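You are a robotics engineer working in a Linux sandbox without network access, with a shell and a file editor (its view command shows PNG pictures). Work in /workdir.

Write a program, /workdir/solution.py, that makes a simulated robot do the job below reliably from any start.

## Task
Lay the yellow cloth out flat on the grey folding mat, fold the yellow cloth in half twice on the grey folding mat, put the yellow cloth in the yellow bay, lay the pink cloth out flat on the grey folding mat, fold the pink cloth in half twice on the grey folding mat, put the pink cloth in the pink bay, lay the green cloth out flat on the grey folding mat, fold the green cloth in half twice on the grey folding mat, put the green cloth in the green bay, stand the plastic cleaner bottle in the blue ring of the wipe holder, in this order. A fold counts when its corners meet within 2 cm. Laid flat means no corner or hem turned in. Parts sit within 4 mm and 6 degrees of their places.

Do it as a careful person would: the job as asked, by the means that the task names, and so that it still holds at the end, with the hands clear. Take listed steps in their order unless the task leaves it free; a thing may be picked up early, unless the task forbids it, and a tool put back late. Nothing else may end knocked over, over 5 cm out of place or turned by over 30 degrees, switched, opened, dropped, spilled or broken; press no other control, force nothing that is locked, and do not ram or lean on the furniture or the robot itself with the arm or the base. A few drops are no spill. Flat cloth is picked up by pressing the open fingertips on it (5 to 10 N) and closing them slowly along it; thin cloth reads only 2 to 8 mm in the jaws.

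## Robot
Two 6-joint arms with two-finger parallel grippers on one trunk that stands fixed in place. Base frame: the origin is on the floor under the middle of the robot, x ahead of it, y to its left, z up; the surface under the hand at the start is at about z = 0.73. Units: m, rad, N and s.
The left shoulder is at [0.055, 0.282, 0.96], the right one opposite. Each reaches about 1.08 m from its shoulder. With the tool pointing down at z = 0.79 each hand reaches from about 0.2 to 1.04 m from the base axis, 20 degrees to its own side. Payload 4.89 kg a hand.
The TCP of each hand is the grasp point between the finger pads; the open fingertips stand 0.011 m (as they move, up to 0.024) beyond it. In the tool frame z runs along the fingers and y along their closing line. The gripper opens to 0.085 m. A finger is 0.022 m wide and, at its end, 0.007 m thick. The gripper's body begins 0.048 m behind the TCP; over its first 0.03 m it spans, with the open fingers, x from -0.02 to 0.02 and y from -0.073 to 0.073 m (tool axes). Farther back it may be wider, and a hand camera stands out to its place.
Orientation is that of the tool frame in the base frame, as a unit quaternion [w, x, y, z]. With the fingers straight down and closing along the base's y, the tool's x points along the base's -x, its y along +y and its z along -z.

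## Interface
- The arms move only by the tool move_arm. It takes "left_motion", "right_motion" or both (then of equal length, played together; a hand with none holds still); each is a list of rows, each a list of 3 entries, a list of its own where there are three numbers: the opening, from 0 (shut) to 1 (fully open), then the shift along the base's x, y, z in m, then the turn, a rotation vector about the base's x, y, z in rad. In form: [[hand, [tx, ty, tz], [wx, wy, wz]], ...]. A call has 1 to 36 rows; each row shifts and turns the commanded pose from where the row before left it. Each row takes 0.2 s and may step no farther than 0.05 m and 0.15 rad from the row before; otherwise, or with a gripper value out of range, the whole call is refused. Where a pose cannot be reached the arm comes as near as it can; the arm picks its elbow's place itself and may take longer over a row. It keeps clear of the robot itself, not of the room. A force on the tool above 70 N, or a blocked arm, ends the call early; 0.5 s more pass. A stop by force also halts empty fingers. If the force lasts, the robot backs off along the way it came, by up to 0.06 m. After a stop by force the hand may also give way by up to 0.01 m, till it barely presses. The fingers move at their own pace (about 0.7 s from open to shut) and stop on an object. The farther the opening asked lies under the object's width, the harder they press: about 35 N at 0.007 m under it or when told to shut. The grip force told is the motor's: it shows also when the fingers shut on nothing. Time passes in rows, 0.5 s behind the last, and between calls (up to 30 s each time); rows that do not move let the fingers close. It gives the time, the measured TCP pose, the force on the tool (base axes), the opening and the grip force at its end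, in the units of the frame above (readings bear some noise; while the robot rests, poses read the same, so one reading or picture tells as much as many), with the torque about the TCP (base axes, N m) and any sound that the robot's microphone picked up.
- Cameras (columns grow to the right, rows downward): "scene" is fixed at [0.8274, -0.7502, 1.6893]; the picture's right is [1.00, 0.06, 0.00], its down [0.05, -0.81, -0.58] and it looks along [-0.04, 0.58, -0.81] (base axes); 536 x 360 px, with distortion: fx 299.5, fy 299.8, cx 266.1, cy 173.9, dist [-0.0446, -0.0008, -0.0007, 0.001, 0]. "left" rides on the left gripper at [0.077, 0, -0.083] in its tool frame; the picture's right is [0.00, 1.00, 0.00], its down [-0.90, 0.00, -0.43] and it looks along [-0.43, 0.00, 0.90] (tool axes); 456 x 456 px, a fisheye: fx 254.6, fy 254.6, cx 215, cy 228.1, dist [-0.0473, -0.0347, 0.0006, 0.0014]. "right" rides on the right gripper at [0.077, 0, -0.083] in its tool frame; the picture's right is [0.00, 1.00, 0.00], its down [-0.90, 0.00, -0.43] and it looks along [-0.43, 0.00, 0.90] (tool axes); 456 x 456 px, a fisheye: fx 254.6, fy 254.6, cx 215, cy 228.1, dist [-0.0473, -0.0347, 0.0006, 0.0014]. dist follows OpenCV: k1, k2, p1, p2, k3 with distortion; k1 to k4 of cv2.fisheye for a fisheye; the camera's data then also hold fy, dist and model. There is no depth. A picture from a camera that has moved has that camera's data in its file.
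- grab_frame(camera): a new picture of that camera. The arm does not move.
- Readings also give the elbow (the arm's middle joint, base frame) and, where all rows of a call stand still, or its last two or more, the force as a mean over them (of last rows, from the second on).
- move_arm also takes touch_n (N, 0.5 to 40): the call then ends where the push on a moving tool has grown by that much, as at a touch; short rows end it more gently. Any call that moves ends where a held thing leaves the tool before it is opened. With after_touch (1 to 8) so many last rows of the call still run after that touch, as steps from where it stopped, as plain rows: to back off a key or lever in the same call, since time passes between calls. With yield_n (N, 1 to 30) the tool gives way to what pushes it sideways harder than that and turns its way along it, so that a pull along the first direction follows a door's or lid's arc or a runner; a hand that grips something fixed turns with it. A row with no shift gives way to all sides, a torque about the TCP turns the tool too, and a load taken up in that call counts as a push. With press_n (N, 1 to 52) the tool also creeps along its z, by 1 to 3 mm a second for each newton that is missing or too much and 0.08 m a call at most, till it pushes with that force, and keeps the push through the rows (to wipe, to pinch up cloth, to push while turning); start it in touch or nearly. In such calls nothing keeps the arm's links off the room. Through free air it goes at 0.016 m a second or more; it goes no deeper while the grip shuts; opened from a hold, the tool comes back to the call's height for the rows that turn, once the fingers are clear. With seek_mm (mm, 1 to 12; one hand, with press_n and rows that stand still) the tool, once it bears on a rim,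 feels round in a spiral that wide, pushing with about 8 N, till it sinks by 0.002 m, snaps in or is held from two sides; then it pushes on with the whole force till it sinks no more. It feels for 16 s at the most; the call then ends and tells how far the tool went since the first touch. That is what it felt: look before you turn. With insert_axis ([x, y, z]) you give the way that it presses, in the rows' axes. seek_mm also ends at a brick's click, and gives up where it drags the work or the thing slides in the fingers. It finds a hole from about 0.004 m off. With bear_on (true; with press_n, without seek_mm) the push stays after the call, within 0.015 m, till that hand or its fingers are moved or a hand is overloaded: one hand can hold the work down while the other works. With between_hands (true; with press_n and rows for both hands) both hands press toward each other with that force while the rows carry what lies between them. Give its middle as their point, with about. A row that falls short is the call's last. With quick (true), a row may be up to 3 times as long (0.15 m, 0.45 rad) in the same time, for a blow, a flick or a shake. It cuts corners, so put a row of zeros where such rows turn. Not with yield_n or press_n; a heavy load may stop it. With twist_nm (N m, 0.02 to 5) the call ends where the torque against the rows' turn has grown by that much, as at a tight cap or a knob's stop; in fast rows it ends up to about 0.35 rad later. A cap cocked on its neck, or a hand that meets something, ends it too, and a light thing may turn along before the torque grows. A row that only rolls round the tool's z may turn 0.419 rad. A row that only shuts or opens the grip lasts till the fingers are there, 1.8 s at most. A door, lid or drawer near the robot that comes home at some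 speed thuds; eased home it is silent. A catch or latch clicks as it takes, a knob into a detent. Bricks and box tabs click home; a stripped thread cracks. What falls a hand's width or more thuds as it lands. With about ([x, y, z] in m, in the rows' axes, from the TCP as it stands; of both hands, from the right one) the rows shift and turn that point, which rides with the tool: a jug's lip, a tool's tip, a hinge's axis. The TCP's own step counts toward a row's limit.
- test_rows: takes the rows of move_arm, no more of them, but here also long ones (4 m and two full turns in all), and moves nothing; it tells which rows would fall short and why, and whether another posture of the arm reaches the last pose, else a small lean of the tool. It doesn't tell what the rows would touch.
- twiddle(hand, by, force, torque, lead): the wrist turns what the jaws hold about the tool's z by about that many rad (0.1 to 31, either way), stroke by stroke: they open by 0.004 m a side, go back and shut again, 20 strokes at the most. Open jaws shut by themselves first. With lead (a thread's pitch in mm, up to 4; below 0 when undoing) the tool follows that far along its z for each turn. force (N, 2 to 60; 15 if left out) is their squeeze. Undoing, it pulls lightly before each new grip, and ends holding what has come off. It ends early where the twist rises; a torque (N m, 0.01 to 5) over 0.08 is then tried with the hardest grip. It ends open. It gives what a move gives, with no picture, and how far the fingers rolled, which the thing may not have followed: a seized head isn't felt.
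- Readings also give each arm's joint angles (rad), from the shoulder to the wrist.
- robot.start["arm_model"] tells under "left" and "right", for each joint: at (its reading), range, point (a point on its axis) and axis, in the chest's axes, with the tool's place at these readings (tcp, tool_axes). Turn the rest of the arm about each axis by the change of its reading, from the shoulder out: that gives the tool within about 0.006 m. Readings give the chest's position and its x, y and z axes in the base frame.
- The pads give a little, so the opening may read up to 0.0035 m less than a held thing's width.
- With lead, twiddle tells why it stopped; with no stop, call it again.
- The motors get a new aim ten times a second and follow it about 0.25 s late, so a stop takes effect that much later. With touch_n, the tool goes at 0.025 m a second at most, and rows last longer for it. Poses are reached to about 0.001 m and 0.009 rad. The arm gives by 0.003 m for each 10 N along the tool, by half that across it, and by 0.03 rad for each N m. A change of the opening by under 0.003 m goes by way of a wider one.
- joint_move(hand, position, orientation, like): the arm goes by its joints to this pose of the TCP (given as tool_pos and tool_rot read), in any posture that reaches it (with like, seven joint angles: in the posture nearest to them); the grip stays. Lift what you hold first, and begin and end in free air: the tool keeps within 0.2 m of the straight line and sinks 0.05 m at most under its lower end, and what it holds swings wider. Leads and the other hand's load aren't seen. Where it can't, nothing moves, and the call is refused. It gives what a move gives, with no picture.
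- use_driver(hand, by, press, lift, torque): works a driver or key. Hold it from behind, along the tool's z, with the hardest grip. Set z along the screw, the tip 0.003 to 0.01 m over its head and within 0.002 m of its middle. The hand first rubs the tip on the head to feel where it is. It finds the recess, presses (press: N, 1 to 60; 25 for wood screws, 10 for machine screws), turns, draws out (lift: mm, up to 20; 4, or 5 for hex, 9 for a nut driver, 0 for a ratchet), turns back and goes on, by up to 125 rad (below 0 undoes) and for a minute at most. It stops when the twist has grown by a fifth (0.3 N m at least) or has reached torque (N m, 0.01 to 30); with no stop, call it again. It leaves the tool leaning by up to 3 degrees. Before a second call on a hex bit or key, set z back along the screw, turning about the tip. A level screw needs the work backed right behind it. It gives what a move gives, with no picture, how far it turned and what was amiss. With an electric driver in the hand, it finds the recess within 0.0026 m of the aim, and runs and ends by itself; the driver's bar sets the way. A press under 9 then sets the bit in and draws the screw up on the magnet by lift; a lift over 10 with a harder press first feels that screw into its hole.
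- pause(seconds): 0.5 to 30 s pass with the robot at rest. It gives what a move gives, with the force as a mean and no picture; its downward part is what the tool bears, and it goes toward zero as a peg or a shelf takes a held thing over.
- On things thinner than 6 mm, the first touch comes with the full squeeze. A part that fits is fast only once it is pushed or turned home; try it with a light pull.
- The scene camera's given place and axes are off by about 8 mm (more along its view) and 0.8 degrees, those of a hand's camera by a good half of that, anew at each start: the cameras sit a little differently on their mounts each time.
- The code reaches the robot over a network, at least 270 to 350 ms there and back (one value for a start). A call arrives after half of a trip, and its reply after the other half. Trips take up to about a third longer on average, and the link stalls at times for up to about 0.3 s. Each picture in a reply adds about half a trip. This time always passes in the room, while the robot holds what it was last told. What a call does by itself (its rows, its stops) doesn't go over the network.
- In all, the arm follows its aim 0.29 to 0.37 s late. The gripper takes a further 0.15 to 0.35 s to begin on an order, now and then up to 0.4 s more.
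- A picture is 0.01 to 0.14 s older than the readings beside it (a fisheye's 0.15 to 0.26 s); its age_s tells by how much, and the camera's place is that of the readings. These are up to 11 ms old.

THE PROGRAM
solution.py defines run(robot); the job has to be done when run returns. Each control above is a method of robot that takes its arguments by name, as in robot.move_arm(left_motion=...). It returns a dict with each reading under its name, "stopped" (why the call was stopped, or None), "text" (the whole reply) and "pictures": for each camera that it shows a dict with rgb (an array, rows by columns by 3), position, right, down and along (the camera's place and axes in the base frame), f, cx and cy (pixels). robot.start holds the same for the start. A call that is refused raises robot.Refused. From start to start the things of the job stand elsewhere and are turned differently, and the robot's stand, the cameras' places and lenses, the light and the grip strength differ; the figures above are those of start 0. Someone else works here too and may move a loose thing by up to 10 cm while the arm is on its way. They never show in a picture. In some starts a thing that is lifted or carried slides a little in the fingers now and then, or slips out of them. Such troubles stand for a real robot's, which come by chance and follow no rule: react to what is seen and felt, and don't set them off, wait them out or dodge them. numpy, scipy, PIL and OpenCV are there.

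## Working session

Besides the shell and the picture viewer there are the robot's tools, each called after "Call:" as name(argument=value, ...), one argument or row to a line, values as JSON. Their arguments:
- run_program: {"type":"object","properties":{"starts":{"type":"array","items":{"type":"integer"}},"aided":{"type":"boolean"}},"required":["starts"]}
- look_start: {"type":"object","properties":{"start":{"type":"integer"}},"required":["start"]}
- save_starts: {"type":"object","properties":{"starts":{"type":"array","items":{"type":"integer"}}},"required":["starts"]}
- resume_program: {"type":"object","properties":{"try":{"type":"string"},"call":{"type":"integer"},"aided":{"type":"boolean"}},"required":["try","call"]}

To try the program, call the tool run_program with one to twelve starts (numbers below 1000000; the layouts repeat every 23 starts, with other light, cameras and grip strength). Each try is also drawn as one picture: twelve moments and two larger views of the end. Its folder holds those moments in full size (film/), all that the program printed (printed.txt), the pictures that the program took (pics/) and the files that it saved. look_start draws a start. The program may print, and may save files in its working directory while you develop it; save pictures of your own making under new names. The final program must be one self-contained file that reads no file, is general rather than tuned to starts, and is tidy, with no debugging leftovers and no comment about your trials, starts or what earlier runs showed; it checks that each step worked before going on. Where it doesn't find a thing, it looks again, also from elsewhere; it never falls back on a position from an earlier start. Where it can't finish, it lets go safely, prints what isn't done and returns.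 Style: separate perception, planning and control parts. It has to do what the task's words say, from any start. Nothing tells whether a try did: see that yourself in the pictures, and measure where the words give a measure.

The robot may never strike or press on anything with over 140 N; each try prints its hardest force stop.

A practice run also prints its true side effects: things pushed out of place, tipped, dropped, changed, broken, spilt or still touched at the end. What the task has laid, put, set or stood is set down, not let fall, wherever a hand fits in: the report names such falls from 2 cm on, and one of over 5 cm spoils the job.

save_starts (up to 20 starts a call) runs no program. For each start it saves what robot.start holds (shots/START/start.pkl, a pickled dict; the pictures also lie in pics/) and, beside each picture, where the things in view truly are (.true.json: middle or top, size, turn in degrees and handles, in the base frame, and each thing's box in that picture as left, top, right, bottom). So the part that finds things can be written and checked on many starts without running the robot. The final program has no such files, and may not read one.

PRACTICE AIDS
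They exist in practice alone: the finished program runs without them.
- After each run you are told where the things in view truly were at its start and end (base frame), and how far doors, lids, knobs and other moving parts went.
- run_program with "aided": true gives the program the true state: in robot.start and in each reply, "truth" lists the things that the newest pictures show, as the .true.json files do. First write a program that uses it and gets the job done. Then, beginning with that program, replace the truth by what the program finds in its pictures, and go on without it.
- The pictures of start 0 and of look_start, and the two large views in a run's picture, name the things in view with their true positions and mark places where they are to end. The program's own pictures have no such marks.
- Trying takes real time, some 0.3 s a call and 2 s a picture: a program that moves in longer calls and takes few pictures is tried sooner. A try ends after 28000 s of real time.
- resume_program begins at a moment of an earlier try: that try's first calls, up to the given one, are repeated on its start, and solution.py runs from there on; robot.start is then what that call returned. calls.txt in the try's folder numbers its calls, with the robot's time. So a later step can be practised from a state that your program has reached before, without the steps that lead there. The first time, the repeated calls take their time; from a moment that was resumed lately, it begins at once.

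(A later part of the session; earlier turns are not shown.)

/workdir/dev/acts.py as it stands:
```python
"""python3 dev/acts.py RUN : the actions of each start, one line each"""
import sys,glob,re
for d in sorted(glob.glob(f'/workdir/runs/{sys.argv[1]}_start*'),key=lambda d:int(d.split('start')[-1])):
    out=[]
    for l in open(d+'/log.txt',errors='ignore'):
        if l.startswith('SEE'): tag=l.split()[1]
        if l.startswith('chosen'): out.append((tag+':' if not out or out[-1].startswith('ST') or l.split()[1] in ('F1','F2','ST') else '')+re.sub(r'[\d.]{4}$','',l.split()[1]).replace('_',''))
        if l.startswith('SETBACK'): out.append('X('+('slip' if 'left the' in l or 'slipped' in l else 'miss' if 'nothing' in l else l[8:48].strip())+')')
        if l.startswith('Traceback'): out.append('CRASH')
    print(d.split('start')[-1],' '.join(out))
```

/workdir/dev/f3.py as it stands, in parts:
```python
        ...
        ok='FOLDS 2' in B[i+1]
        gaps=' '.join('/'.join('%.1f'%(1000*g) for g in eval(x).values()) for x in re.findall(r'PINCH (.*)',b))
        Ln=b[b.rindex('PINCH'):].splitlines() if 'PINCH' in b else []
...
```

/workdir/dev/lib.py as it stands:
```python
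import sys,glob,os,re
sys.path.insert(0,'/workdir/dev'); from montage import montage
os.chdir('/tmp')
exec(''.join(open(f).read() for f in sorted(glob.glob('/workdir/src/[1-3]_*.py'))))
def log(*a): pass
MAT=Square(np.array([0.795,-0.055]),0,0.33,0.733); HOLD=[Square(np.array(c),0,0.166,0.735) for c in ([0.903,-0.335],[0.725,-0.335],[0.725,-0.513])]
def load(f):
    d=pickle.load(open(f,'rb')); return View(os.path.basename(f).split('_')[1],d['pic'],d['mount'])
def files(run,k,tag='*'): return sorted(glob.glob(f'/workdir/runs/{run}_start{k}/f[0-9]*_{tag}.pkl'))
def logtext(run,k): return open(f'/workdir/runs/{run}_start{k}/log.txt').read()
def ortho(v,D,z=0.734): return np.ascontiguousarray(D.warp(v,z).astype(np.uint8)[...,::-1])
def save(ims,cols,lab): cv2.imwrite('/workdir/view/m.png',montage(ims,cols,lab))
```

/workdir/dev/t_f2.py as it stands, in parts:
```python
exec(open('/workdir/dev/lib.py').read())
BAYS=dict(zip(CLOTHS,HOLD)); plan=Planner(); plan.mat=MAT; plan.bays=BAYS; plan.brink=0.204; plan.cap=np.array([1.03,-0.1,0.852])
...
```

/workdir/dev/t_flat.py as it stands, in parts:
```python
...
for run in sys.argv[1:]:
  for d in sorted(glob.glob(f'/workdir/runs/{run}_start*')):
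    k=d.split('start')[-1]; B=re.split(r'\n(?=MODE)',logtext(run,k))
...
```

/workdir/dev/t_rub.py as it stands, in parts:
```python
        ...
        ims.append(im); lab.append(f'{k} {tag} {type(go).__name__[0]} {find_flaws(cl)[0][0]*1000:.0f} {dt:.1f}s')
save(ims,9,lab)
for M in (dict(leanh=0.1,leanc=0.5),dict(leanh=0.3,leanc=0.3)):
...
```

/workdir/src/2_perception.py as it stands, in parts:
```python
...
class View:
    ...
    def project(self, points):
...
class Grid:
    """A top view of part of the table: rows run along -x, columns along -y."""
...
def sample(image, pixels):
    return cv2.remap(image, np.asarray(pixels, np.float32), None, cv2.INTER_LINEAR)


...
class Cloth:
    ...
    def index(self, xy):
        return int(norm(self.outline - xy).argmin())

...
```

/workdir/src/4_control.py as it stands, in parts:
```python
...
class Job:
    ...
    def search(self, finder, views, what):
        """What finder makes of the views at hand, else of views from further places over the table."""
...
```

Call:
run_program(
  starts=[47,48,49,50,51,52,53,54,55,56,57,58],
)

```text
start 47: the program ran to its end; ended at 1063 s after 449 calls; force stops 4, the hardest at 70 N; side effects: wipe yellow on the floor; picture: runs/015_start47/film.png
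truly, at the start (base frame, m): yellow cloth middle [0.72, 0.205, 0.744]; grey folding mat top [0.795, -0.055, 0.733], turned -90.0 degrees; yellow bay top [0.903, -0.335, 0.735], turned -90.0 degrees; pink cloth middle [0.978, 0.183, 0.748]; pink bay top [0.725, -0.335, 0.735], turned -90.0 degrees; green cloth middle [0.814, 0.395, 0.746]; green bay top [0.725, -0.513, 0.735], turned -90.0 degrees; plastic cleaner bottle middle [1.058, -0.077, 0.804], turned 41.0 degrees; sample cup middle [0.88, 0.65, 1.13], turned 180.0 degrees
truly, at the end (base frame, m): yellow cloth middle [0.614, -0.108, 0.008]; grey folding mat top [0.795, -0.055, 0.733], turned -90.0 degrees; yellow bay top [0.903, -0.335, 0.735], turned -90.0 degrees; pink cloth middle [0.978, 0.183, 0.748]; pink bay top [0.725, -0.335, 0.735], turned -90.0 degrees; green cloth middle [0.814, 0.395, 0.746]; green bay top [0.725, -0.513, 0.735], turned -90.0 degrees; plastic cleaner bottle middle [1.058, -0.077, 0.804], turned 41.0 degrees; sample cup middle [0.88, 0.65, 1.13], turned 180.0 degrees
Stopped, as the yellow cloth would not lie as it should. Not done: the yellow cloth is not folded and in its bay; the pink cloth is not folded and in its bay; the green cloth is not folded and in its bay; the bottle is not in its ring.

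start 48: the program ran to its end; ended at 967 s after 386 calls; force stops 0; side effects: none; picture: runs/015_start48/film.png
truly, at the start (base frame, m): yellow cloth middle [0.764, 0.237, 0.749]; grey folding mat top [0.795, -0.055, 0.733], turned -90.0 degrees; yellow bay top [0.903, -0.335, 0.735], turned -90.0 degrees; pink cloth middle [0.978, 0.19, 0.747]; pink bay top [0.725, -0.335, 0.735], turned -90.0 degrees; green cloth middle [0.814, 0.395, 0.746]; green bay top [0.725, -0.513, 0.735], turned -90.0 degrees; plastic cleaner bottle middle [1.098, -0.3, 0.804], turned -100.0 degrees; sample cup middle [0.88, 0.65, 1.13], turned 180.0 degrees; sample cup middle [0.97, 0.64, 1.13], turned 180.0 degrees
truly, at the end (base frame, m): yellow cloth middle [0.898, -0.35, 0.749]; grey folding mat top [0.795, -0.055, 0.733], turned -90.0 degrees; yellow bay top [0.903, -0.335, 0.735], turned -90.0 degrees; pink cloth middle [0.978, 0.19, 0.747]; pink bay top [0.725, -0.335, 0.735], turned -90.0 degrees; green cloth middle [0.814, 0.395, 0.746]; green bay top [0.725, -0.513, 0.735], turned -90.0 degrees; plastic cleaner bottle middle [1.098, -0.3, 0.804], turned -100.0 degrees; sample cup middle [0.88, 0.65, 1.13], turned 180.0 degrees
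time cap

start 49: the program ran to its end; ended at 970 s after 381 calls; force stops 0; side effects: none; picture: runs/015_start49/film.png
truly, at the start (base frame, m): yellow cloth middle [0.735, 0.182, 0.748]; grey folding mat top [0.795, -0.055, 0.733], turned -90.0 degrees; yellow bay top [0.903, -0.335, 0.735], turned -90.0 degrees; pink cloth middle [0.95, 0.228, 0.757]; pink bay top [0.725, -0.335, 0.735], turned -90.0 degrees; green cloth middle [0.814, 0.395, 0.746]; green bay top [0.725, -0.513, 0.735], turned -90.0 degrees; plastic cleaner bottle middle [1.048, -0.154, 0.804], turned -173.0 degrees
truly, at the end (base frame, m): yellow cloth middle [0.906, -0.352, 0.742]; grey folding mat top [0.795, -0.055, 0.733], turned -90.0 degrees; yellow bay top [0.903, -0.335, 0.735], turned -90.0 degrees; pink cloth middle [0.791, -0.086, 0.743]; pink bay top [0.725, -0.335, 0.735], turned -90.0 degrees; green cloth middle [0.814, 0.395, 0.746]; green bay top [0.725, -0.513, 0.735], turned -90.0 degrees; plastic cleaner bottle middle [1.048, -0.154, 0.804], turned -173.0 degrees; sample cup middle [0.88, 0.65, 1.13], turned 180.0 degrees
time cap

start 50: the program ran to its end; ended at 947 s after 375 calls; force stops 0; side effects: none; picture: runs/015_start50/film.png
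truly, at the start (base frame, m): yellow cloth middle [0.764, 0.237, 0.749]; grey folding mat top [0.795, -0.055, 0.733], turned -90.0 degrees; yellow bay top [0.903, -0.335, 0.735], turned -90.0 degrees; pink cloth middle [0.953, 0.199, 0.751]; pink bay top [0.725, -0.335, 0.735], turned -90.0 degrees; green cloth middle [0.814, 0.395, 0.746]; green bay top [0.725, -0.513, 0.735], turned -90.0 degrees; plastic cleaner bottle middle [1.073, -0.264, 0.804], turned 43.0 degrees
truly, at the end (base frame, m): yellow cloth middle [0.656, -0.055, 0.724]; grey folding mat top [0.795, -0.055, 0.733], turned -90.0 degrees; yellow bay top [0.903, -0.335, 0.735], turned -90.0 degrees; pink cloth middle [0.953, 0.199, 0.751]; pink bay top [0.725, -0.335, 0.735], turned -90.0 degrees; green cloth middle [0.814, 0.395, 0.746]; green bay top [0.725, -0.513, 0.735], turned -90.0 degrees; plastic cleaner bottle middle [1.073, -0.264, 0.804], turned 43.0 degrees
time cap

start 51: the program ran to its end; ended at 1022 s after 412 calls; force stops 0; side effects: none; picture: runs/015_start51/film.png
truly, at the start (base frame, m): yellow cloth middle [0.764, 0.237, 0.749]; grey folding mat top [0.795, -0.055, 0.733], turned -90.0 degrees; yellow bay top [0.903, -0.335, 0.735], turned -90.0 degrees; pink cloth middle [0.93, 0.23, 0.752]; pink bay top [0.725, -0.335, 0.735], turned -90.0 degrees; green cloth middle [0.814, 0.395, 0.746]; green bay top [0.725, -0.513, 0.735], turned -90.0 degrees; plastic cleaner bottle middle [1.033, -0.081, 0.804], turned -171.0 degrees; sample cup middle [0.88, 0.65, 1.13], turned 180.0 degrees
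truly, at the end (base frame, m): yellow cloth middle [0.903, -0.361, 0.746]; grey folding mat top [0.795, -0.055, 0.733], turned -90.0 degrees; yellow bay top [0.903, -0.335, 0.735], turned -90.0 degrees; pink cloth middle [0.93, 0.23, 0.752]; pink bay top [0.725, -0.335, 0.735], turned -90.0 degrees; green cloth middle [0.814, 0.395, 0.746]; green bay top [0.725, -0.513, 0.735], turned -90.0 degrees; plastic cleaner bottle middle [1.033, -0.081, 0.804], turned -171.0 degrees; sample cup middle [0.88, 0.65, 1.13], turned 180.0 degrees
time cap

start 52: the program ran to its end; ended at 962 s after 374 calls; force stops 0; side effects: none; picture: runs/015_start52/film.png
truly, at the start (base frame, m): yellow cloth middle [0.764, 0.237, 0.749]; grey folding mat top [0.795, -0.055, 0.733], turned -90.0 degrees; yellow bay top [0.903, -0.335, 0.735], turned -90.0 degrees; pink cloth middle [0.958, 0.182, 0.748]; pink bay top [0.725, -0.335, 0.735], turned -90.0 degrees; green cloth middle [0.814, 0.395, 0.746]; green bay top [0.725, -0.513, 0.735], turned -90.0 degrees; plastic cleaner bottle middle [1.066, -0.302, 0.804], turned -122.0 degrees
truly, at the end (base frame, m): yellow cloth middle [0.758, -0.061, 0.737]; grey folding mat top [0.795, -0.055, 0.733], turned -90.0 degrees; yellow bay top [0.903, -0.335, 0.735], turned -90.0 degrees; pink cloth middle [0.958, 0.182, 0.748]; pink bay top [0.725, -0.335, 0.735], turned -90.0 degrees; green cloth middle [0.814, 0.395, 0.746]; green bay top [0.725, -0.513, 0.735], turned -90.0 degrees; plastic cleaner bottle middle [1.066, -0.302, 0.804], turned -122.0 degrees
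time cap

start 53: the program ran to its end; ended at 905 s after 348 calls; force stops 0; side effects: none; picture: runs/015_start53/film.png
truly, at the start (base frame, m): yellow cloth middle [0.764, 0.237, 0.749]; grey folding mat top [0.795, -0.055, 0.733], turned -90.0 degrees; yellow bay top [0.903, -0.335, 0.735], turned -90.0 degrees; pink cloth middle [0.997, 0.22, 0.746]; pink bay top [0.725, -0.335, 0.735], turned -90.0 degrees; green cloth middle [0.814, 0.395, 0.746]; green bay top [0.725, -0.513, 0.735], turned -90.0 degrees; plastic cleaner bottle middle [1.047, -0.223, 0.804], turned -159.0 degrees; sample cup middle [0.88, 0.65, 1.13], turned 180.0 degrees; sample cup middle [0.97, 0.64, 1.13], turned 180.0 degrees
truly, at the end (base frame, m): yellow cloth middle [0.724, -0.093, 0.746]; grey folding mat top [0.795, -0.055, 0.733], turned -90.0 degrees; yellow bay top [0.903, -0.335, 0.735], turned -90.0 degrees; pink cloth middle [0.997, 0.22, 0.746]; pink bay top [0.725, -0.335, 0.735], turned -90.0 degrees; green cloth middle [0.814, 0.395, 0.746]; green bay top [0.725, -0.513, 0.735], turned -90.0 degrees; plastic cleaner bottle middle [1.047, -0.223, 0.804], turned -159.0 degrees
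time cap

start 54: the program ran to its end; ended at 1184 s after 485 calls; force stops 0; side effects: none; picture: runs/015_start54/film.png
truly, at the start (base frame, m): yellow cloth middle [0.764, 0.237, 0.749]; grey folding mat top [0.795, -0.055, 0.733], turned -90.0 degrees; yellow bay top [0.903, -0.335, 0.735], turned -90.0 degrees; pink cloth middle [0.963, 0.195, 0.75]; pink bay top [0.725, -0.335, 0.735], turned -90.0 degrees; green cloth middle [0.814, 0.395, 0.746]; green bay top [0.725, -0.513, 0.735], turned -90.0 degrees; plastic cleaner bottle middle [1.075, -0.225, 0.804], turned 47.0 degrees
truly, at the end (base frame, m): yellow cloth middle [0.797, -0.076, 0.744]; grey folding mat top [0.795, -0.055, 0.733], turned -90.0 degrees; yellow bay top [0.903, -0.335, 0.735], turned -90.0 degrees; pink cloth middle [0.963, 0.195, 0.75]; pink bay top [0.725, -0.335, 0.735], turned -90.0 degrees; green cloth middle [0.814, 0.395, 0.746]; green bay top [0.725, -0.513, 0.735], turned -90.0 degrees; plastic cleaner bottle middle [1.075, -0.225, 0.804], turned 47.0 degrees; sample cup middle [0.88, 0.65, 1.13], turned 180.0 degrees
time cap

start 55: the program ran to its end; ended at 971 s after 406 calls; force stops 1, the hardest at 70 N; side effects: none; picture: runs/015_start55/film.png
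truly, at the start (base frame, m): yellow cloth middle [0.764, 0.237, 0.749]; grey folding mat top [0.795, -0.055, 0.733], turned -90.0 degrees; yellow bay top [0.903, -0.335, 0.735], turned -90.0 degrees; pink cloth middle [0.961, 0.199, 0.75]; pink bay top [0.725, -0.335, 0.735], turned -90.0 degrees; green cloth middle [0.814, 0.395, 0.746]; green bay top [0.725, -0.513, 0.735], turned -90.0 degrees; plastic cleaner bottle middle [1.048, -0.27, 0.804], turned -96.0 degrees
truly, at the end (base frame, m): yellow cloth middle [0.901, -0.342, 0.748]; grey folding mat top [0.795, -0.055, 0.733], turned -90.0 degrees; yellow bay top [0.903, -0.335, 0.735], turned -90.0 degrees; pink cloth middle [0.731, -0.339, 0.75]; pink bay top [0.725, -0.335, 0.735], turned -90.0 degrees; green cloth middle [0.814, 0.395, 0.746]; green bay top [0.725, -0.513, 0.735], turned -90.0 degrees; plastic cleaner bottle middle [1.048, -0.27, 0.804], turned -96.0 degrees; sample cup middle [0.97, 0.64, 1.13], turned 180.0 degrees; sample cup middle [1.06, 0.65, 1.13], turned 180.0 degrees
time cap

start 56: the program ran to its end; ended at 1165 s after 492 calls; force stops 0; side effects: none; picture: runs/015_start56/film.png
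truly, at the start (base frame, m): yellow cloth middle [0.764, 0.237, 0.749]; grey folding mat top [0.795, -0.055, 0.733], turned -90.0 degrees; yellow bay top [0.903, -0.335, 0.735], turned -90.0 degrees; pink cloth middle [0.945, 0.173, 0.745]; pink bay top [0.725, -0.335, 0.735], turned -90.0 degrees; green cloth middle [0.814, 0.395, 0.746]; green bay top [0.725, -0.513, 0.735], turned -90.0 degrees; plastic cleaner bottle middle [1.031, -0.02, 0.804], turned 36.0 degrees; sample cup middle [0.88, 0.65, 1.13], turned 180.0 degrees; sample cup middle [0.97, 0.64, 1.13], turned 180.0 degrees
truly, at the end (base frame, m): yellow cloth middle [0.886, -0.342, 0.751]; grey folding mat top [0.795, -0.055, 0.733], turned -90.0 degrees; yellow bay top [0.903, -0.335, 0.735], turned -90.0 degrees; pink cloth middle [0.727, -0.313, 0.743]; pink bay top [0.725, -0.335, 0.735], turned -90.0 degrees; green cloth middle [0.814, 0.395, 0.746]; green bay top [0.725, -0.513, 0.735], turned -90.0 degrees; plastic cleaner bottle middle [1.031, -0.02, 0.804], turned 36.0 degrees; sample cup middle [0.88, 0.65, 1.13], turned 180.0 degrees
time cap

start 57: the program ran to its end; ended at 1162 s after 477 calls; force stops 0; side effects: none; picture: runs/015_start57/film.png
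truly, at the start (base frame, m): yellow cloth middle [0.764, 0.237, 0.749]; grey folding mat top [0.795, -0.055, 0.733], turned -90.0 degrees; yellow bay top [0.903, -0.335, 0.735], turned -90.0 degrees; pink cloth middle [0.969, 0.185, 0.751]; pink bay top [0.725, -0.335, 0.735], turned -90.0 degrees; green cloth middle [0.814, 0.395, 0.746]; green bay top [0.725, -0.513, 0.735], turned -90.0 degrees; plastic cleaner bottle middle [1.068, -0.187, 0.804], turned -11.0 degrees
truly, at the end (base frame, m): yellow cloth middle [0.898, -0.353, 0.748]; grey folding mat top [0.795, -0.055, 0.733], turned -90.0 degrees; yellow bay top [0.903, -0.335, 0.735], turned -90.0 degrees; pink cloth middle [0.723, -0.281, 0.756]; pink bay top [0.725, -0.335, 0.735], turned -90.0 degrees; green cloth middle [0.814, 0.395, 0.746]; green bay top [0.725, -0.513, 0.735], turned -90.0 degrees; plastic cleaner bottle middle [1.068, -0.187, 0.804], turned -11.0 degrees; sample cup middle [0.88, 0.65, 1.13], turned 180.0 degrees
time cap

start 58: the program ran to its end; ended at 1138 s after 462 calls; force stops 2, the hardest at 70 N; side effects: none; picture: runs/015_start58/film.png
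truly, at the start (base frame, m): yellow cloth middle [0.764, 0.237, 0.749]; grey folding mat top [0.795, -0.055, 0.733], turned -90.0 degrees; yellow bay top [0.903, -0.335, 0.735], turned -90.0 degrees; pink cloth middle [0.929, 0.192, 0.747]; pink bay top [0.725, -0.335, 0.735], turned -90.0 degrees; green cloth middle [0.814, 0.395, 0.746]; green bay top [0.725, -0.513, 0.735], turned -90.0 degrees; plastic cleaner bottle middle [1.094, -0.24, 0.804], turned 31.0 degrees
truly, at the end (base frame, m): yellow cloth middle [0.825, -0.069, 0.748]; grey folding mat top [0.795, -0.055, 0.733], turned -90.0 degrees; yellow bay top [0.903, -0.335, 0.735], turned -90.0 degrees; pink cloth middle [0.929, 0.192, 0.747]; pink bay top [0.725, -0.335, 0.735], turned -90.0 degrees; green cloth middle [0.814, 0.395, 0.746]; green bay top [0.725, -0.513, 0.735], turned -90.0 degrees; plastic cleaner bottle middle [1.094, -0.24, 0.804], turned 31.0 degrees; sample cup middle [0.88, 0.65, 1.13], turned 180.0 degrees
time cap
```

```bash
cd /workdir; python3 dev/acts.py 015; grep -h PRACTICE runs/015_start*/log.txt | wc -l; grep -h SETBACK runs/015_start*/log.txt | sort | uniq -c
```

```text
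47 y0:T S K P1 P2D TOW RUB15 P2D TOW RUB13 P2V TOW RUB11 P2V TOW P2V TOW y17:F1 y18:F2 X(stopped in row 4 (right hand): the force) P2 P2D TOW y22:F1 y23:F2 X(no practice plan) T S P2V T X(the fingers did not get hold of the clot) X(slip) T X(the fingers did not get hold of the clot) X(slip) T X(the fingers did not get hold of the clot) X(slip) T X(the fingers did not get hold of the clot) X(slip) T X(stopped in row 6 (right hand): the force) T X(the fingers did not get hold of the clot) T X(the fingers did not get hold of the clot) X(slip) T X(stopped in row 6 (right hand): the force) T X(the fingers did not get hold of the clot) X(slip) T X(stopped in row 6 (right hand): the force) T X(the fingers did not get hold of the clot)
48 y0:S S P1 P2V TOW y5:F1 y6:F2 S X(the fingers did not get hold of the clot) T S S P2V TOW y13:F1 y14:F2 y15x6:ST T S P1 P2D TOW y21:F1 y22:F2 y23x1:ST
49 y0:T S P2D TOW y4:F1 y5:F2 y6x6:ST T S P2V P2V TOW P2V TOW p14:F1 p15:F2 T S S P1 P2D TOW P2V TOW RUB11 p25:F1 p26:F2
50 y0:T S S P2V TOW P2V TOW RUB11 y8:F1 y9:F2 T T K P1 P2V TOW P2V TOW y18:F1 y19:F2 y20x6:ST T T S S P1 P2V
51 y0:T T S P2D P1 P1 X(slip) S P1 RUB22 P2V TOW RUB12 P2V TOW P2V TOW RUB7 y17:F1 y18:F2 X(the fingers did not get hold of the clot) P2 S P1 P2V TOW P2V TOW RUB6 y27:F1 y28:F2 y29x6:ST
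52 y0:T S T S S P1 P2V TOW y8:F1 y9:F2 y10x6:ST T S P2 S P1 P2V TOW P2V TOW y20:F1 P1 K S K S P0
53 y0:T S P1 S S S S S S X(slip) T X(the fingers did not get hold of the clot) T T S T T T S S P2V TOW RUB12 y21:F1 y22:F2 X(no practice plan) T T S S
54 y0:T S P1 P2V TOW RUB11 y6:F1 y7:F2 T S P2 P1 P2D TOW P2V TOW RUB13 P2V TOW y19:F1 y20:F2 X(there is no free way for the hands) T X(the fingers did not get hold of the clot) T T T S P1 P1 P2D TOW P2V TOW y33:F1 y34:F2
55 y0:T S S P2D TOW X(stopped in row 19 (left hand): the force) TOW P2D TOW y8:F1 y9:F2 y10x6:ST T S P1 P2D TOW p16:F1 p17:F2 p18x6:ST
56 y0:T S S P1 P2V TOW y6:F1 y7:F2 y8x6:ST T T K P1 X(slip) S X(slip) K S P1 P2V TOW RUB19 P2V TOW P2V TOW RUB11 p25:F1 p26:F2 p27x6:ST
57 y0:T T S T K P2D TOW y7:F1 y8:F2 y9x4:ST T S P2D TOW p14:F1 p15:F2 X(slip) T S P0 T T S P1 P2D TOW p25:F1 p26:F2 p27x6:ST
58 y0:T T T S P1 P2V TOW P2V TOW y9:F1 y10:F2 X(no practice plan) T S T T T T T S S T S K P2D TOW RUB23 P2V TOW X(stopped in row 12 (right hand): the forc) TOW P2V TOW RUB15 P2V TOW X(stopped in row 14 (right hand): the forc) TOW y36:F1 y37:F2
87
      3 SETBACK no practice plan
      1 SETBACK stopped in row 1 (left hand): the held thing left the tool; the commanded pose is now the measured one
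      2 SETBACK stopped in row 1 (right hand): the held thing left the tool; the commanded pose is now the measured one
      1 SETBACK stopped in row 10 (left hand): the held thing left the tool; the commanded pose is now the measured one
      1 SETBACK stopped in row 12 (right hand): the force on the tool passed its limit at 70 N (the readings are from after the stop); the commanded pose is now the measured one
      1 SETBACK stopped in row 14 (right hand): the force on the tool passed its limit at 70 N (the readings are from after the stop); the commanded pose is now the measured one
      1 SETBACK stopped in row 19 (left hand): the force on the tool passed its limit at 70 N (the readings are from after the stop); the commanded pose is now the measured one
      1 SETBACK stopped in row 4 (right hand): the force on the tool passed its limit at 70 N (the readings are from after the stop); the commanded pose is now the measured one
      3 SETBACK stopped in row 6 (right hand): the force on the tool passed its limit at 70 N (the readings are from after the stop); the commanded pose is now the measured one
      6 SETBACK stopped in row 6 (right hand): the held thing left the tool; the commanded pose is now the measured one
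      1 SETBACK stopped in row 7 (right hand): the held thing left the tool; the commanded pose is now the measured one
     12 SETBACK the fingers did not get hold of the cloth
      1 SETBACK there is no free way for the hands
```

```bash
cd /workdir; cat > dev/pr.py <<'EOF'
"""python3 dev/pr.py RUN S VARIANTS lo hi: practice stows: before, pinch (side), hanging (side), laid (side), after"""
exec(open('/workdir/dev/lib.py').read())
run=sys.argv[1]; S=int(sys.argv[2]); sel=sys.argv[3]; lo,hi=int(sys.argv[4]),int(sys.argv[5]); ims=[];lab=[]; rows=[]
Z=np.zeros((S,S,3),np.uint8)
def sharp(g,a=1.2): g=g.astype(np.float32); return np.clip(g+a*(g-cv2.GaussianBlur(g,(0,0),5)),0,255).astype(np.uint8)
def top(F,c,h=0.09,z=0.737): return sharp(ortho(load(F),Grid(c,h,2*h/S),z))
def side(F,c,h):
    v=load(F); u=np.linspace(h,-h,S); X,Zz=np.meshgrid(c[0]+u,c[2]+u)
    return sharp(sample(v.rgb,v.project(np.dstack([X,np.full_like(X,c[1]),Zz])))[...,::-1].copy(),0.8)
for d in sorted(glob.glob(f'/workdir/runs/{run}_start*')):
    k=d.split('start')[-1]; T=logtext(run,k)
    for m in re.finditer(r'PRACTICE (\w+?)x(\d) (\w+) (\w+)',T):
        base,n,name,stroke=m.groups(); tag=f'{base}x{n}'
        after=re.search(rf'SEE {tag} area \S+ centre (\[.*?\])',T); before=re.findall(r'SEE \w+ area \S+ centre (\[.*?\])',T[:m.start()])[-1]
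        if not after or not re.fullmatch(sel,name): continue
        seg=T[m.end():after.start()]; P=[[float(x) for x in re.findall(r'[-\d.]+',p)] for p in re.findall(r'right (\[.*?\]) err',seg[:seg.index('s1'+tag)])][-1]
        g=' '.join('%.1f'%(1000*list(eval(x).values())[0]) for x in re.findall(r'PINCH (.*)',seg))
        rows.append((name,stroke,int(n),k,tag,base,np.array(eval(before)),np.array(eval(after.group(1))),P,g))
rows.sort(key=lambda r:(r[0],r[2]))
for name,stroke,n,k,tag,base,c0,c1,P,g in rows[lo:hi]:
    prev='c'+(base if n==1 else f'{base}x{n-1}'); F=lambda t,h='left':[f for f in files(run,k,t) if h in f][-1]
    ims+=[top(F(prev,'right'),c0),side(F('s1'+tag),[P[0]+0.01,P[1]+0.04,0.75],0.05),side(F('s2'+tag),[0.905,-0.02,0.83],0.09),top(F('c'+tag,'right'),c1)]
    lab+=[f'{k} {tag} {name}',g,'','stroke' if stroke=='True' else '']
print(len(rows)); save(ims,8,lab)
EOF
python3 dev/pr.py 015 230 'A|B' 0 12
```

```text
23
```

View /workdir/view/m.png

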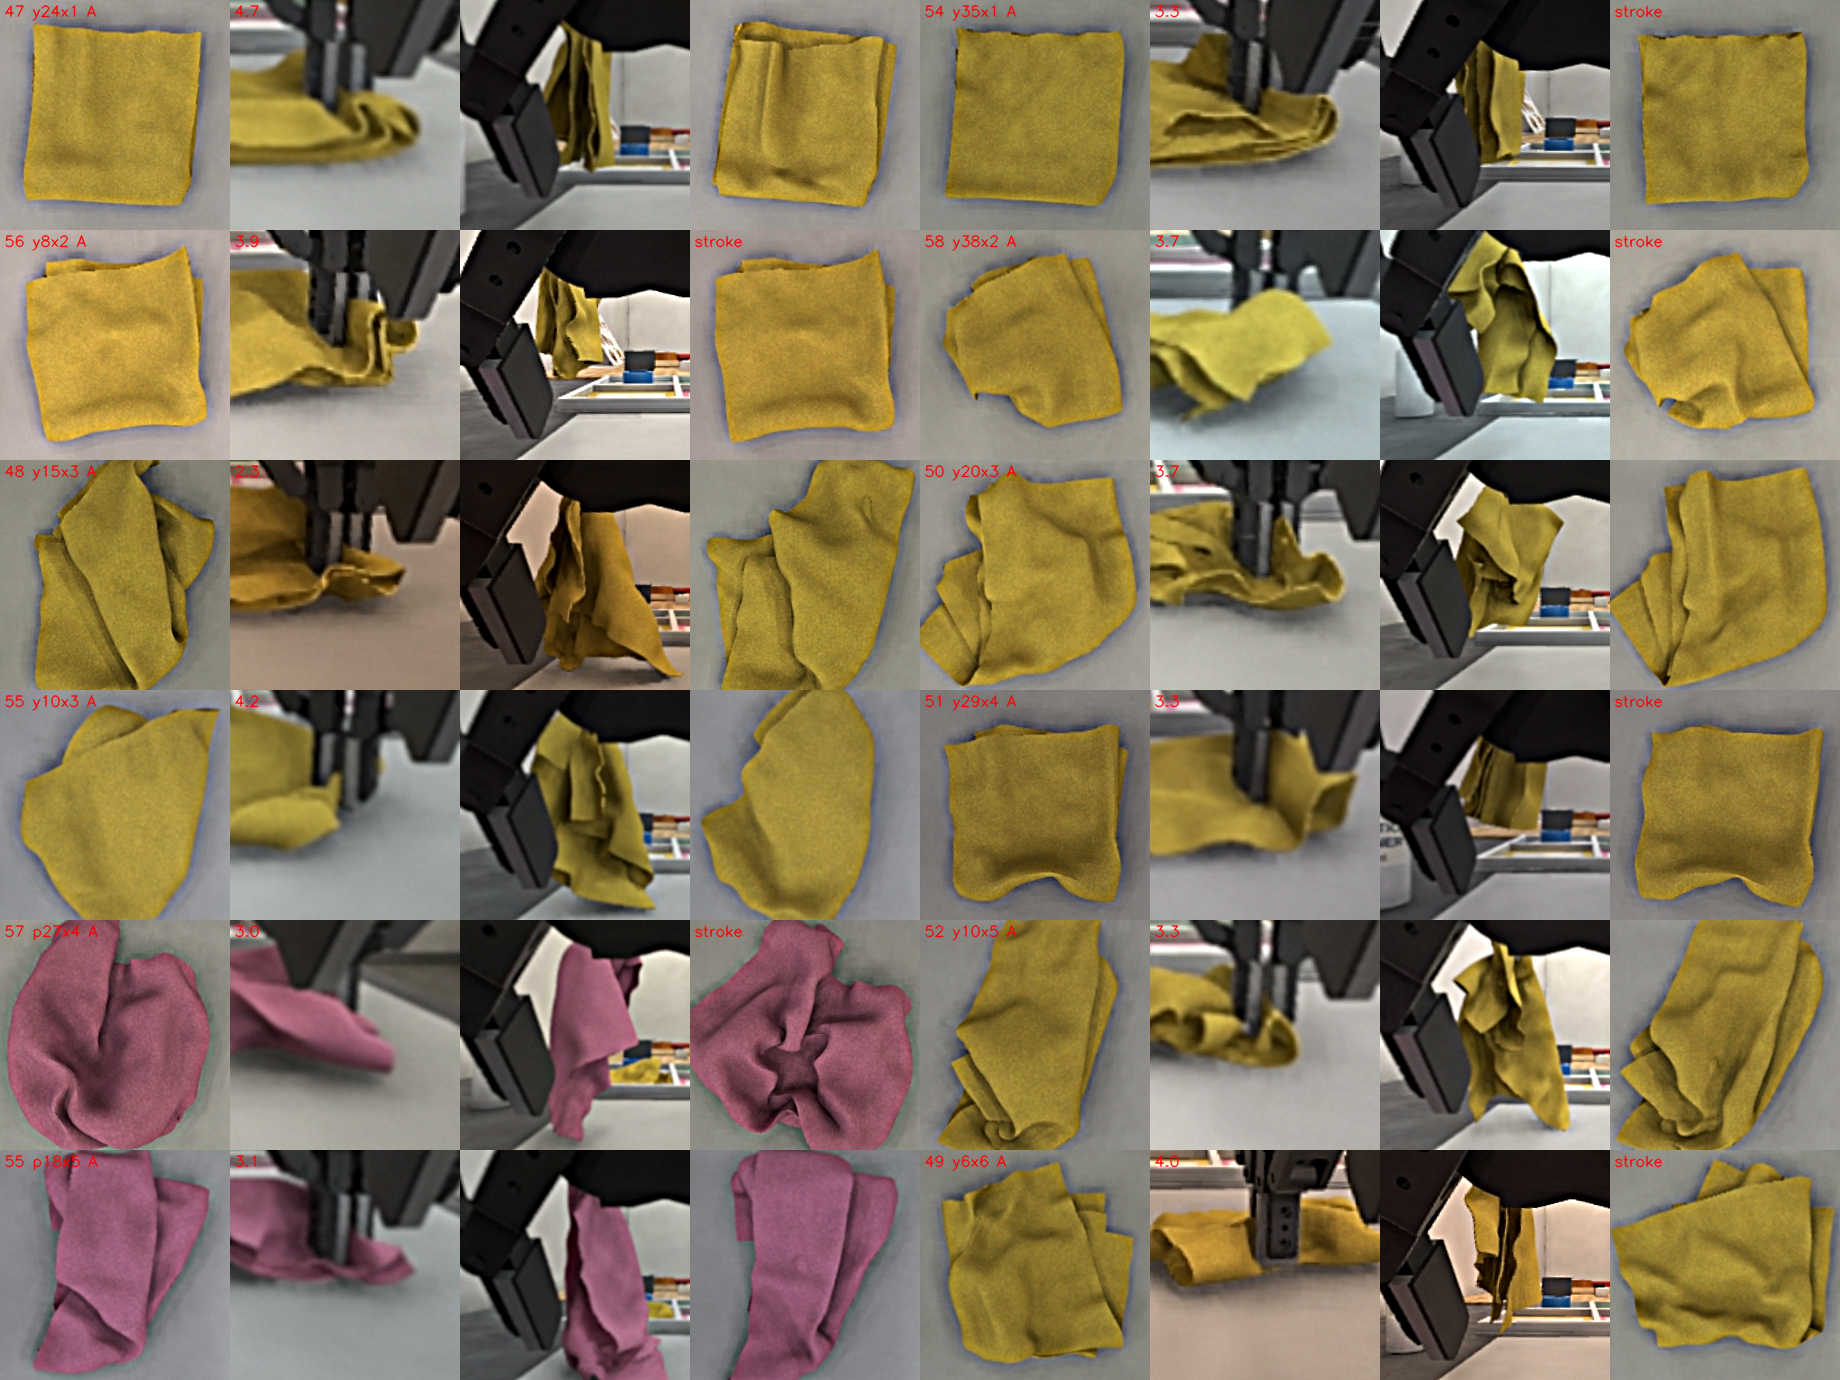

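```bash
cd /workdir; python3 - <<'EOF'
s=open('dev/pr.py').read()
s=s.replace("        seg=T[m.end()","        sd,gp=[np.array(eval(x)) for x in re.findall(r'SEE \\w+ area .* sides (\\[.*?\\]) gaps (\\[.*?\\])',T[:m.start()])[-1]]\n        if sd.max()>0.147 or sd.min()<0.108 or np.sort(gp)[-2]>0.014: continue\n        seg=T[m.end()")
s=s.replace("side(F('s2'+tag),[0.905,-0.02,0.83],0.09),","").replace("g,'','stroke'","g,'stroke'").replace("save(ims,8","save(ims,9")
open('dev/pr.py','w').write(s)
EOF
python3 dev/pr.py 015 205 '.' 0 21
```

```text
37
```

View /workdir/view/m.png

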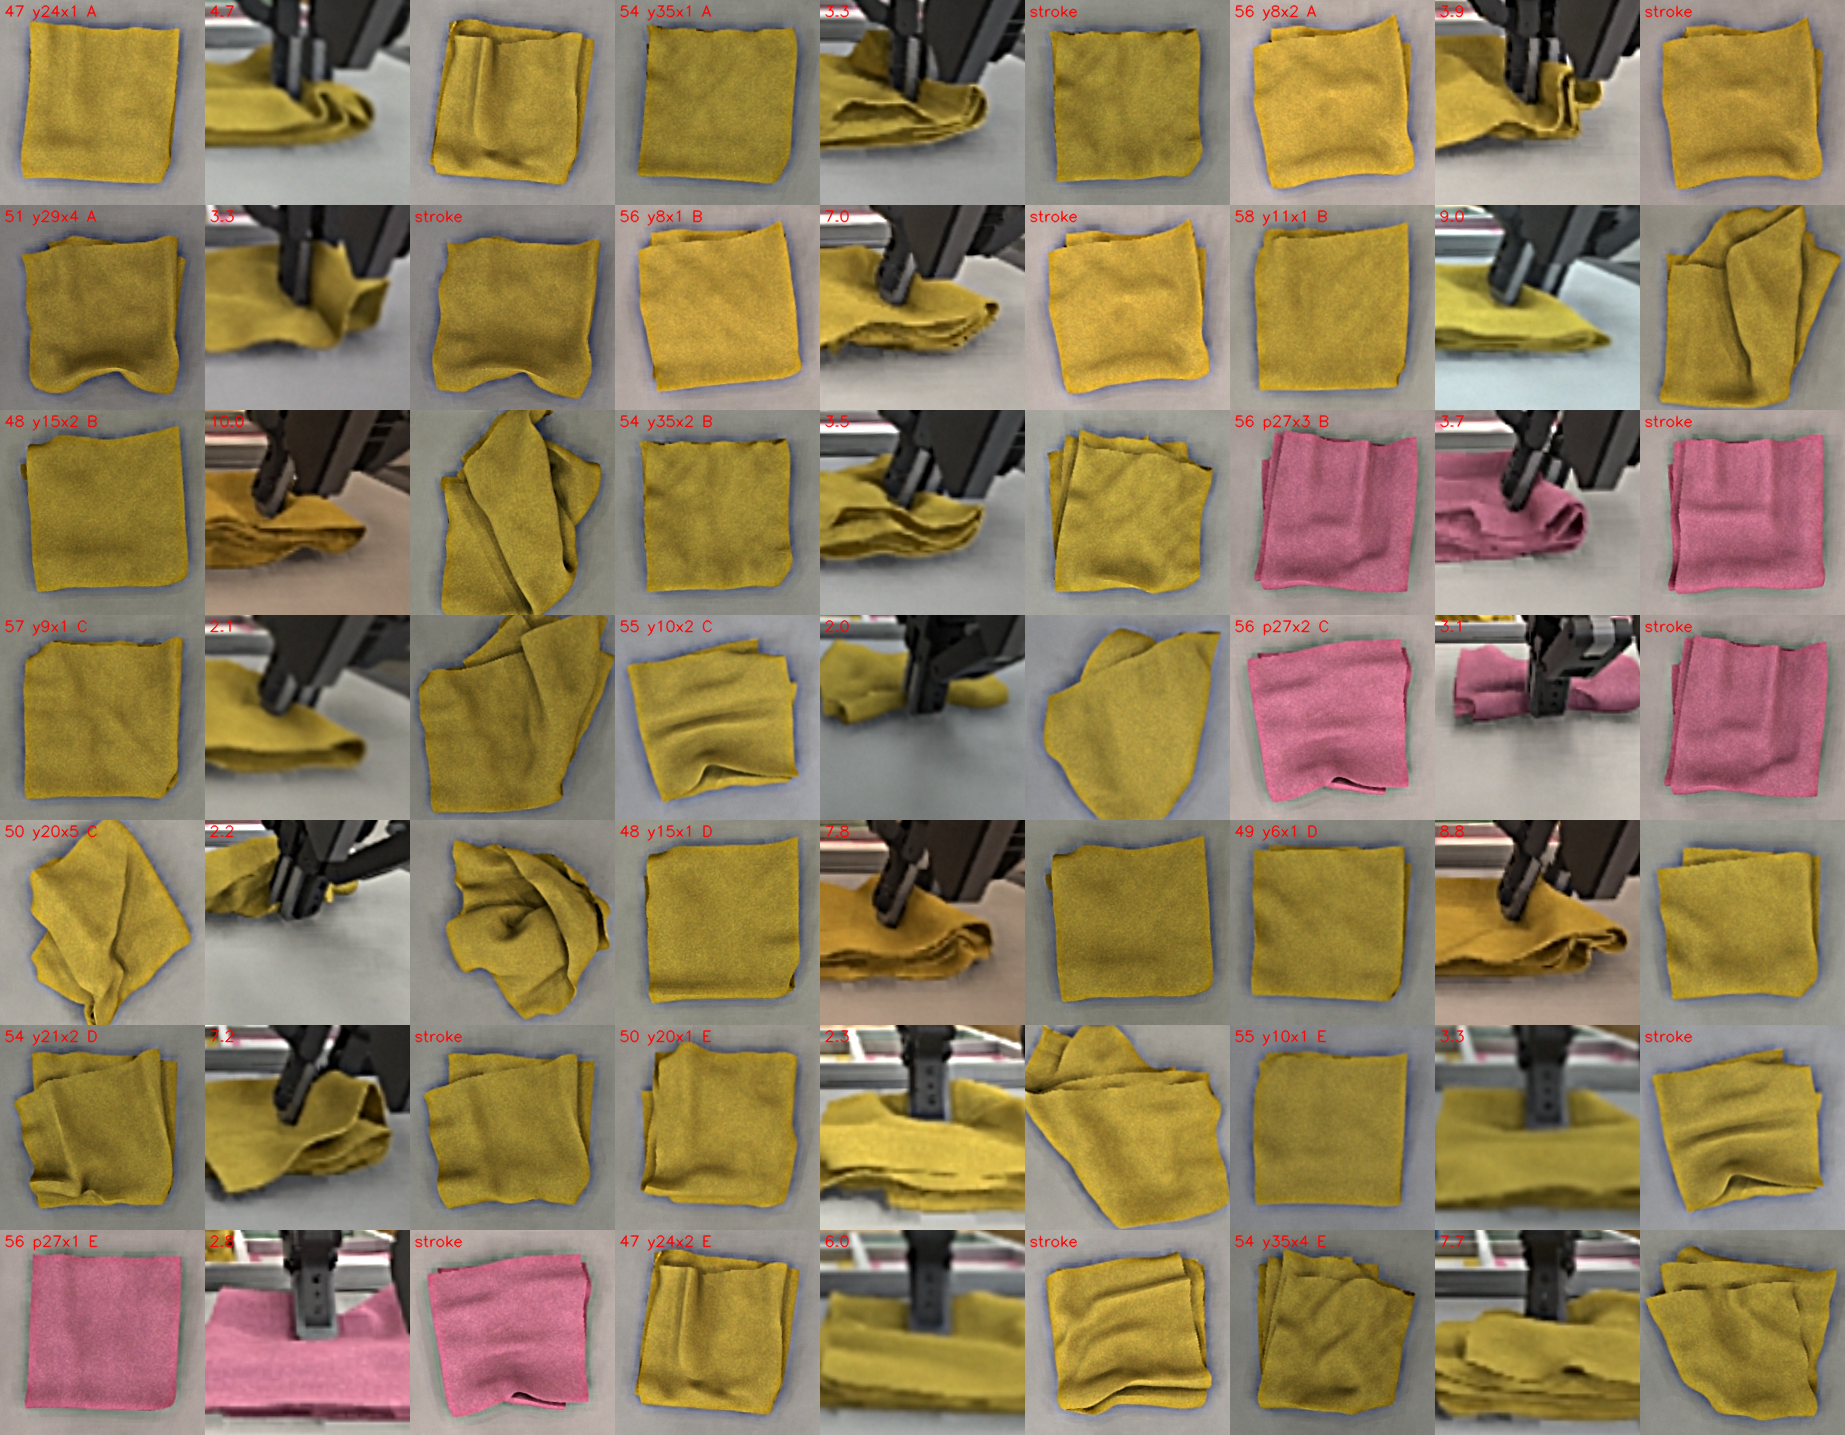

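```bash
cd /workdir; python3 dev/pr.py 015 205 '.' 21 40; for k in 58:y11x1 48:y15x2 48:y15x1 49:y6x1 56:y8x1; do echo $k; awk "/PRACTICE ${k#*:}/{f=1} f{print} /s3/{if(f){exit}}" runs/015_start${k%:*}/log.txt | grep "^     right" | cut -c12-150; done
```

```text
37
58:y11x1
[0.7209, -0.0494, 0.7593] err [-0.5, 0.4, -0.1] yaw 1.63 lean 0.06 F [0.2, -0.5, -0.3] gap 0.0419 0.0
[0.7327, -0.0488, 0.7591] err [-1.6, 0.3, -1.7] yaw 1.63 lean 0.40 F [-5.5, -1.2, 8.0] gap 0.009 19.8
[0.7337, -0.0486, 0.7592] err [1.0, 0.2, -0.4] yaw 1.63 lean 0.40 F [-3.1, -1.5, 2.7] gap 0.009 20.2
[0.9041, -0.0572, 0.9263] err [1.3, 0.3, -1.5] yaw 1.57 lean 0.12 F [-0.7, 0.4, 0.4] gap 0.009 19.6
[0.7336, -0.0558, 0.768] err [0.6, 0.7, 0.4] yaw 1.57 lean 0.46 F [-0.2, 1.2, -0.4] gap 0.009 19.4
48:y15x2
[0.7253, -0.0583, 0.7594] err [0.7, 0.4, -0.0] yaw 1.59 lean 0.06 F [0.5, 1.0, -0.6] gap 0.0424 0.1
[0.7351, -0.0584, 0.7591] err [-2.5, -0.0, -1.7] yaw 1.59 lean 0.40 F [-5.9, -0.6, 6.8] gap 0.01 18.2
[0.7366, -0.0583, 0.7593] err [1.5, 0.1, -0.3] yaw 1.59 lean 0.39 F [-2.5, -0.2, 3.4] gap 0.01 18.1
[0.9048, -0.0567, 0.9268] err [1.9, 0.2, -1.0] yaw 1.57 lean 0.12 F [-0.6, -0.6, -0.6] gap 0.0085 15.2
[0.7349, -0.0572, 0.7674] err [1.8, -0.8, -0.2] yaw 1.57 lean 0.46 F [1.0, -0.3, 0.6] gap 0.0085 15.1
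48:y15x1
[0.7336, -0.0496, 0.7577] err [0.1, 1.3, 1.1] yaw 1.61 lean 0.05 F [0.4, -0.1, 0.3] gap 0.0583 0.0
[0.7521, -0.05, 0.7587] err [-1.9, 0.2, -2.1] yaw 1.61 lean 0.40 F [-6.6, -1.7, 6.3] gap 0.0078 16.1
[0.7532, -0.0505, 0.759] err [1.1, -0.5, -0.2] yaw 1.61 lean 0.40 F [-2.8, 0.2, 3.0] gap 0.0078 15.6
[0.9095, -0.0576, 0.9261] err [1.2, -0.3, -2.0] yaw 1.57 lean 0.17 F [-0.6, -0.3, -0.6] gap 0.0072 14.4
[0.7408, -0.0579, 0.7666] err [1.0, -1.5, -1.1] yaw 1.57 lean 0.45 F [0.0, 0.8, 0.4] gap 0.0072 14.0
49:y6x1
[0.7364, -0.0542, 0.7554] err [-1.0, -3.4, -1.2] yaw 1.52 lean 0.05 F [0.4, 0.4, -0.4] gap 0.0583 0.1
[0.7561, -0.0509, 0.7589] err [-1.8, 0.9, -1.9] yaw 1.52 lean 0.40 F [-6.3, -1.1, 8.8] gap 0.0088 21.7
[0.7566, -0.0517, 0.7596] err [0.5, -0.8, 0.2] yaw 1.52 lean 0.40 F [-1.9, 1.7, 1.5] gap 0.0088 21.8
[0.913, -0.0575, 0.9277] err [3.7, 1.7, -0.4] yaw 1.57 lean 0.17 F [-0.3, 0.5, 0.0] gap 0.0078 19.2
[0.74, -0.0579, 0.7662] err [-0.8, 0.3, -1.5] yaw 1.57 lean 0.45 F [0.2, -0.8, 0.4] gap 0.0078 19.0
56:y8x1
[0.7277, -0.0562, 0.7579] err [0.2, -2.2, -1.5] yaw 1.67 lean 0.06 F [-0.3, 0.5, 0.1] gap 0.0421 0.0
[0.7388, -0.0523, 0.7587] err [-1.6, 0.4, -2.1] yaw 1.67 lean 0.40 F [-6.2, -1.9, 9.2] gap 0.007 16.6
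[0.7402, -0.0518, 0.7585] err [1.4, 0.5, -0.7] yaw 1.67 lean 0.39 F [-2.1, 0.5, 2.1] gap 0.007 17.4
[0.9049, -0.0561, 0.9262] err [1.2, -1.5, -1.8] yaw 1.58 lean 0.15 F [-0.6, -0.7, -0.1] gap 0.007 16.3
[0.7352, -0.0549, 0.7646] err [0.6, -0.1, -3.0] yaw 1.58 lean 0.46 F [0.7, 0.2, -0.1] gap 0.007 15.7
```

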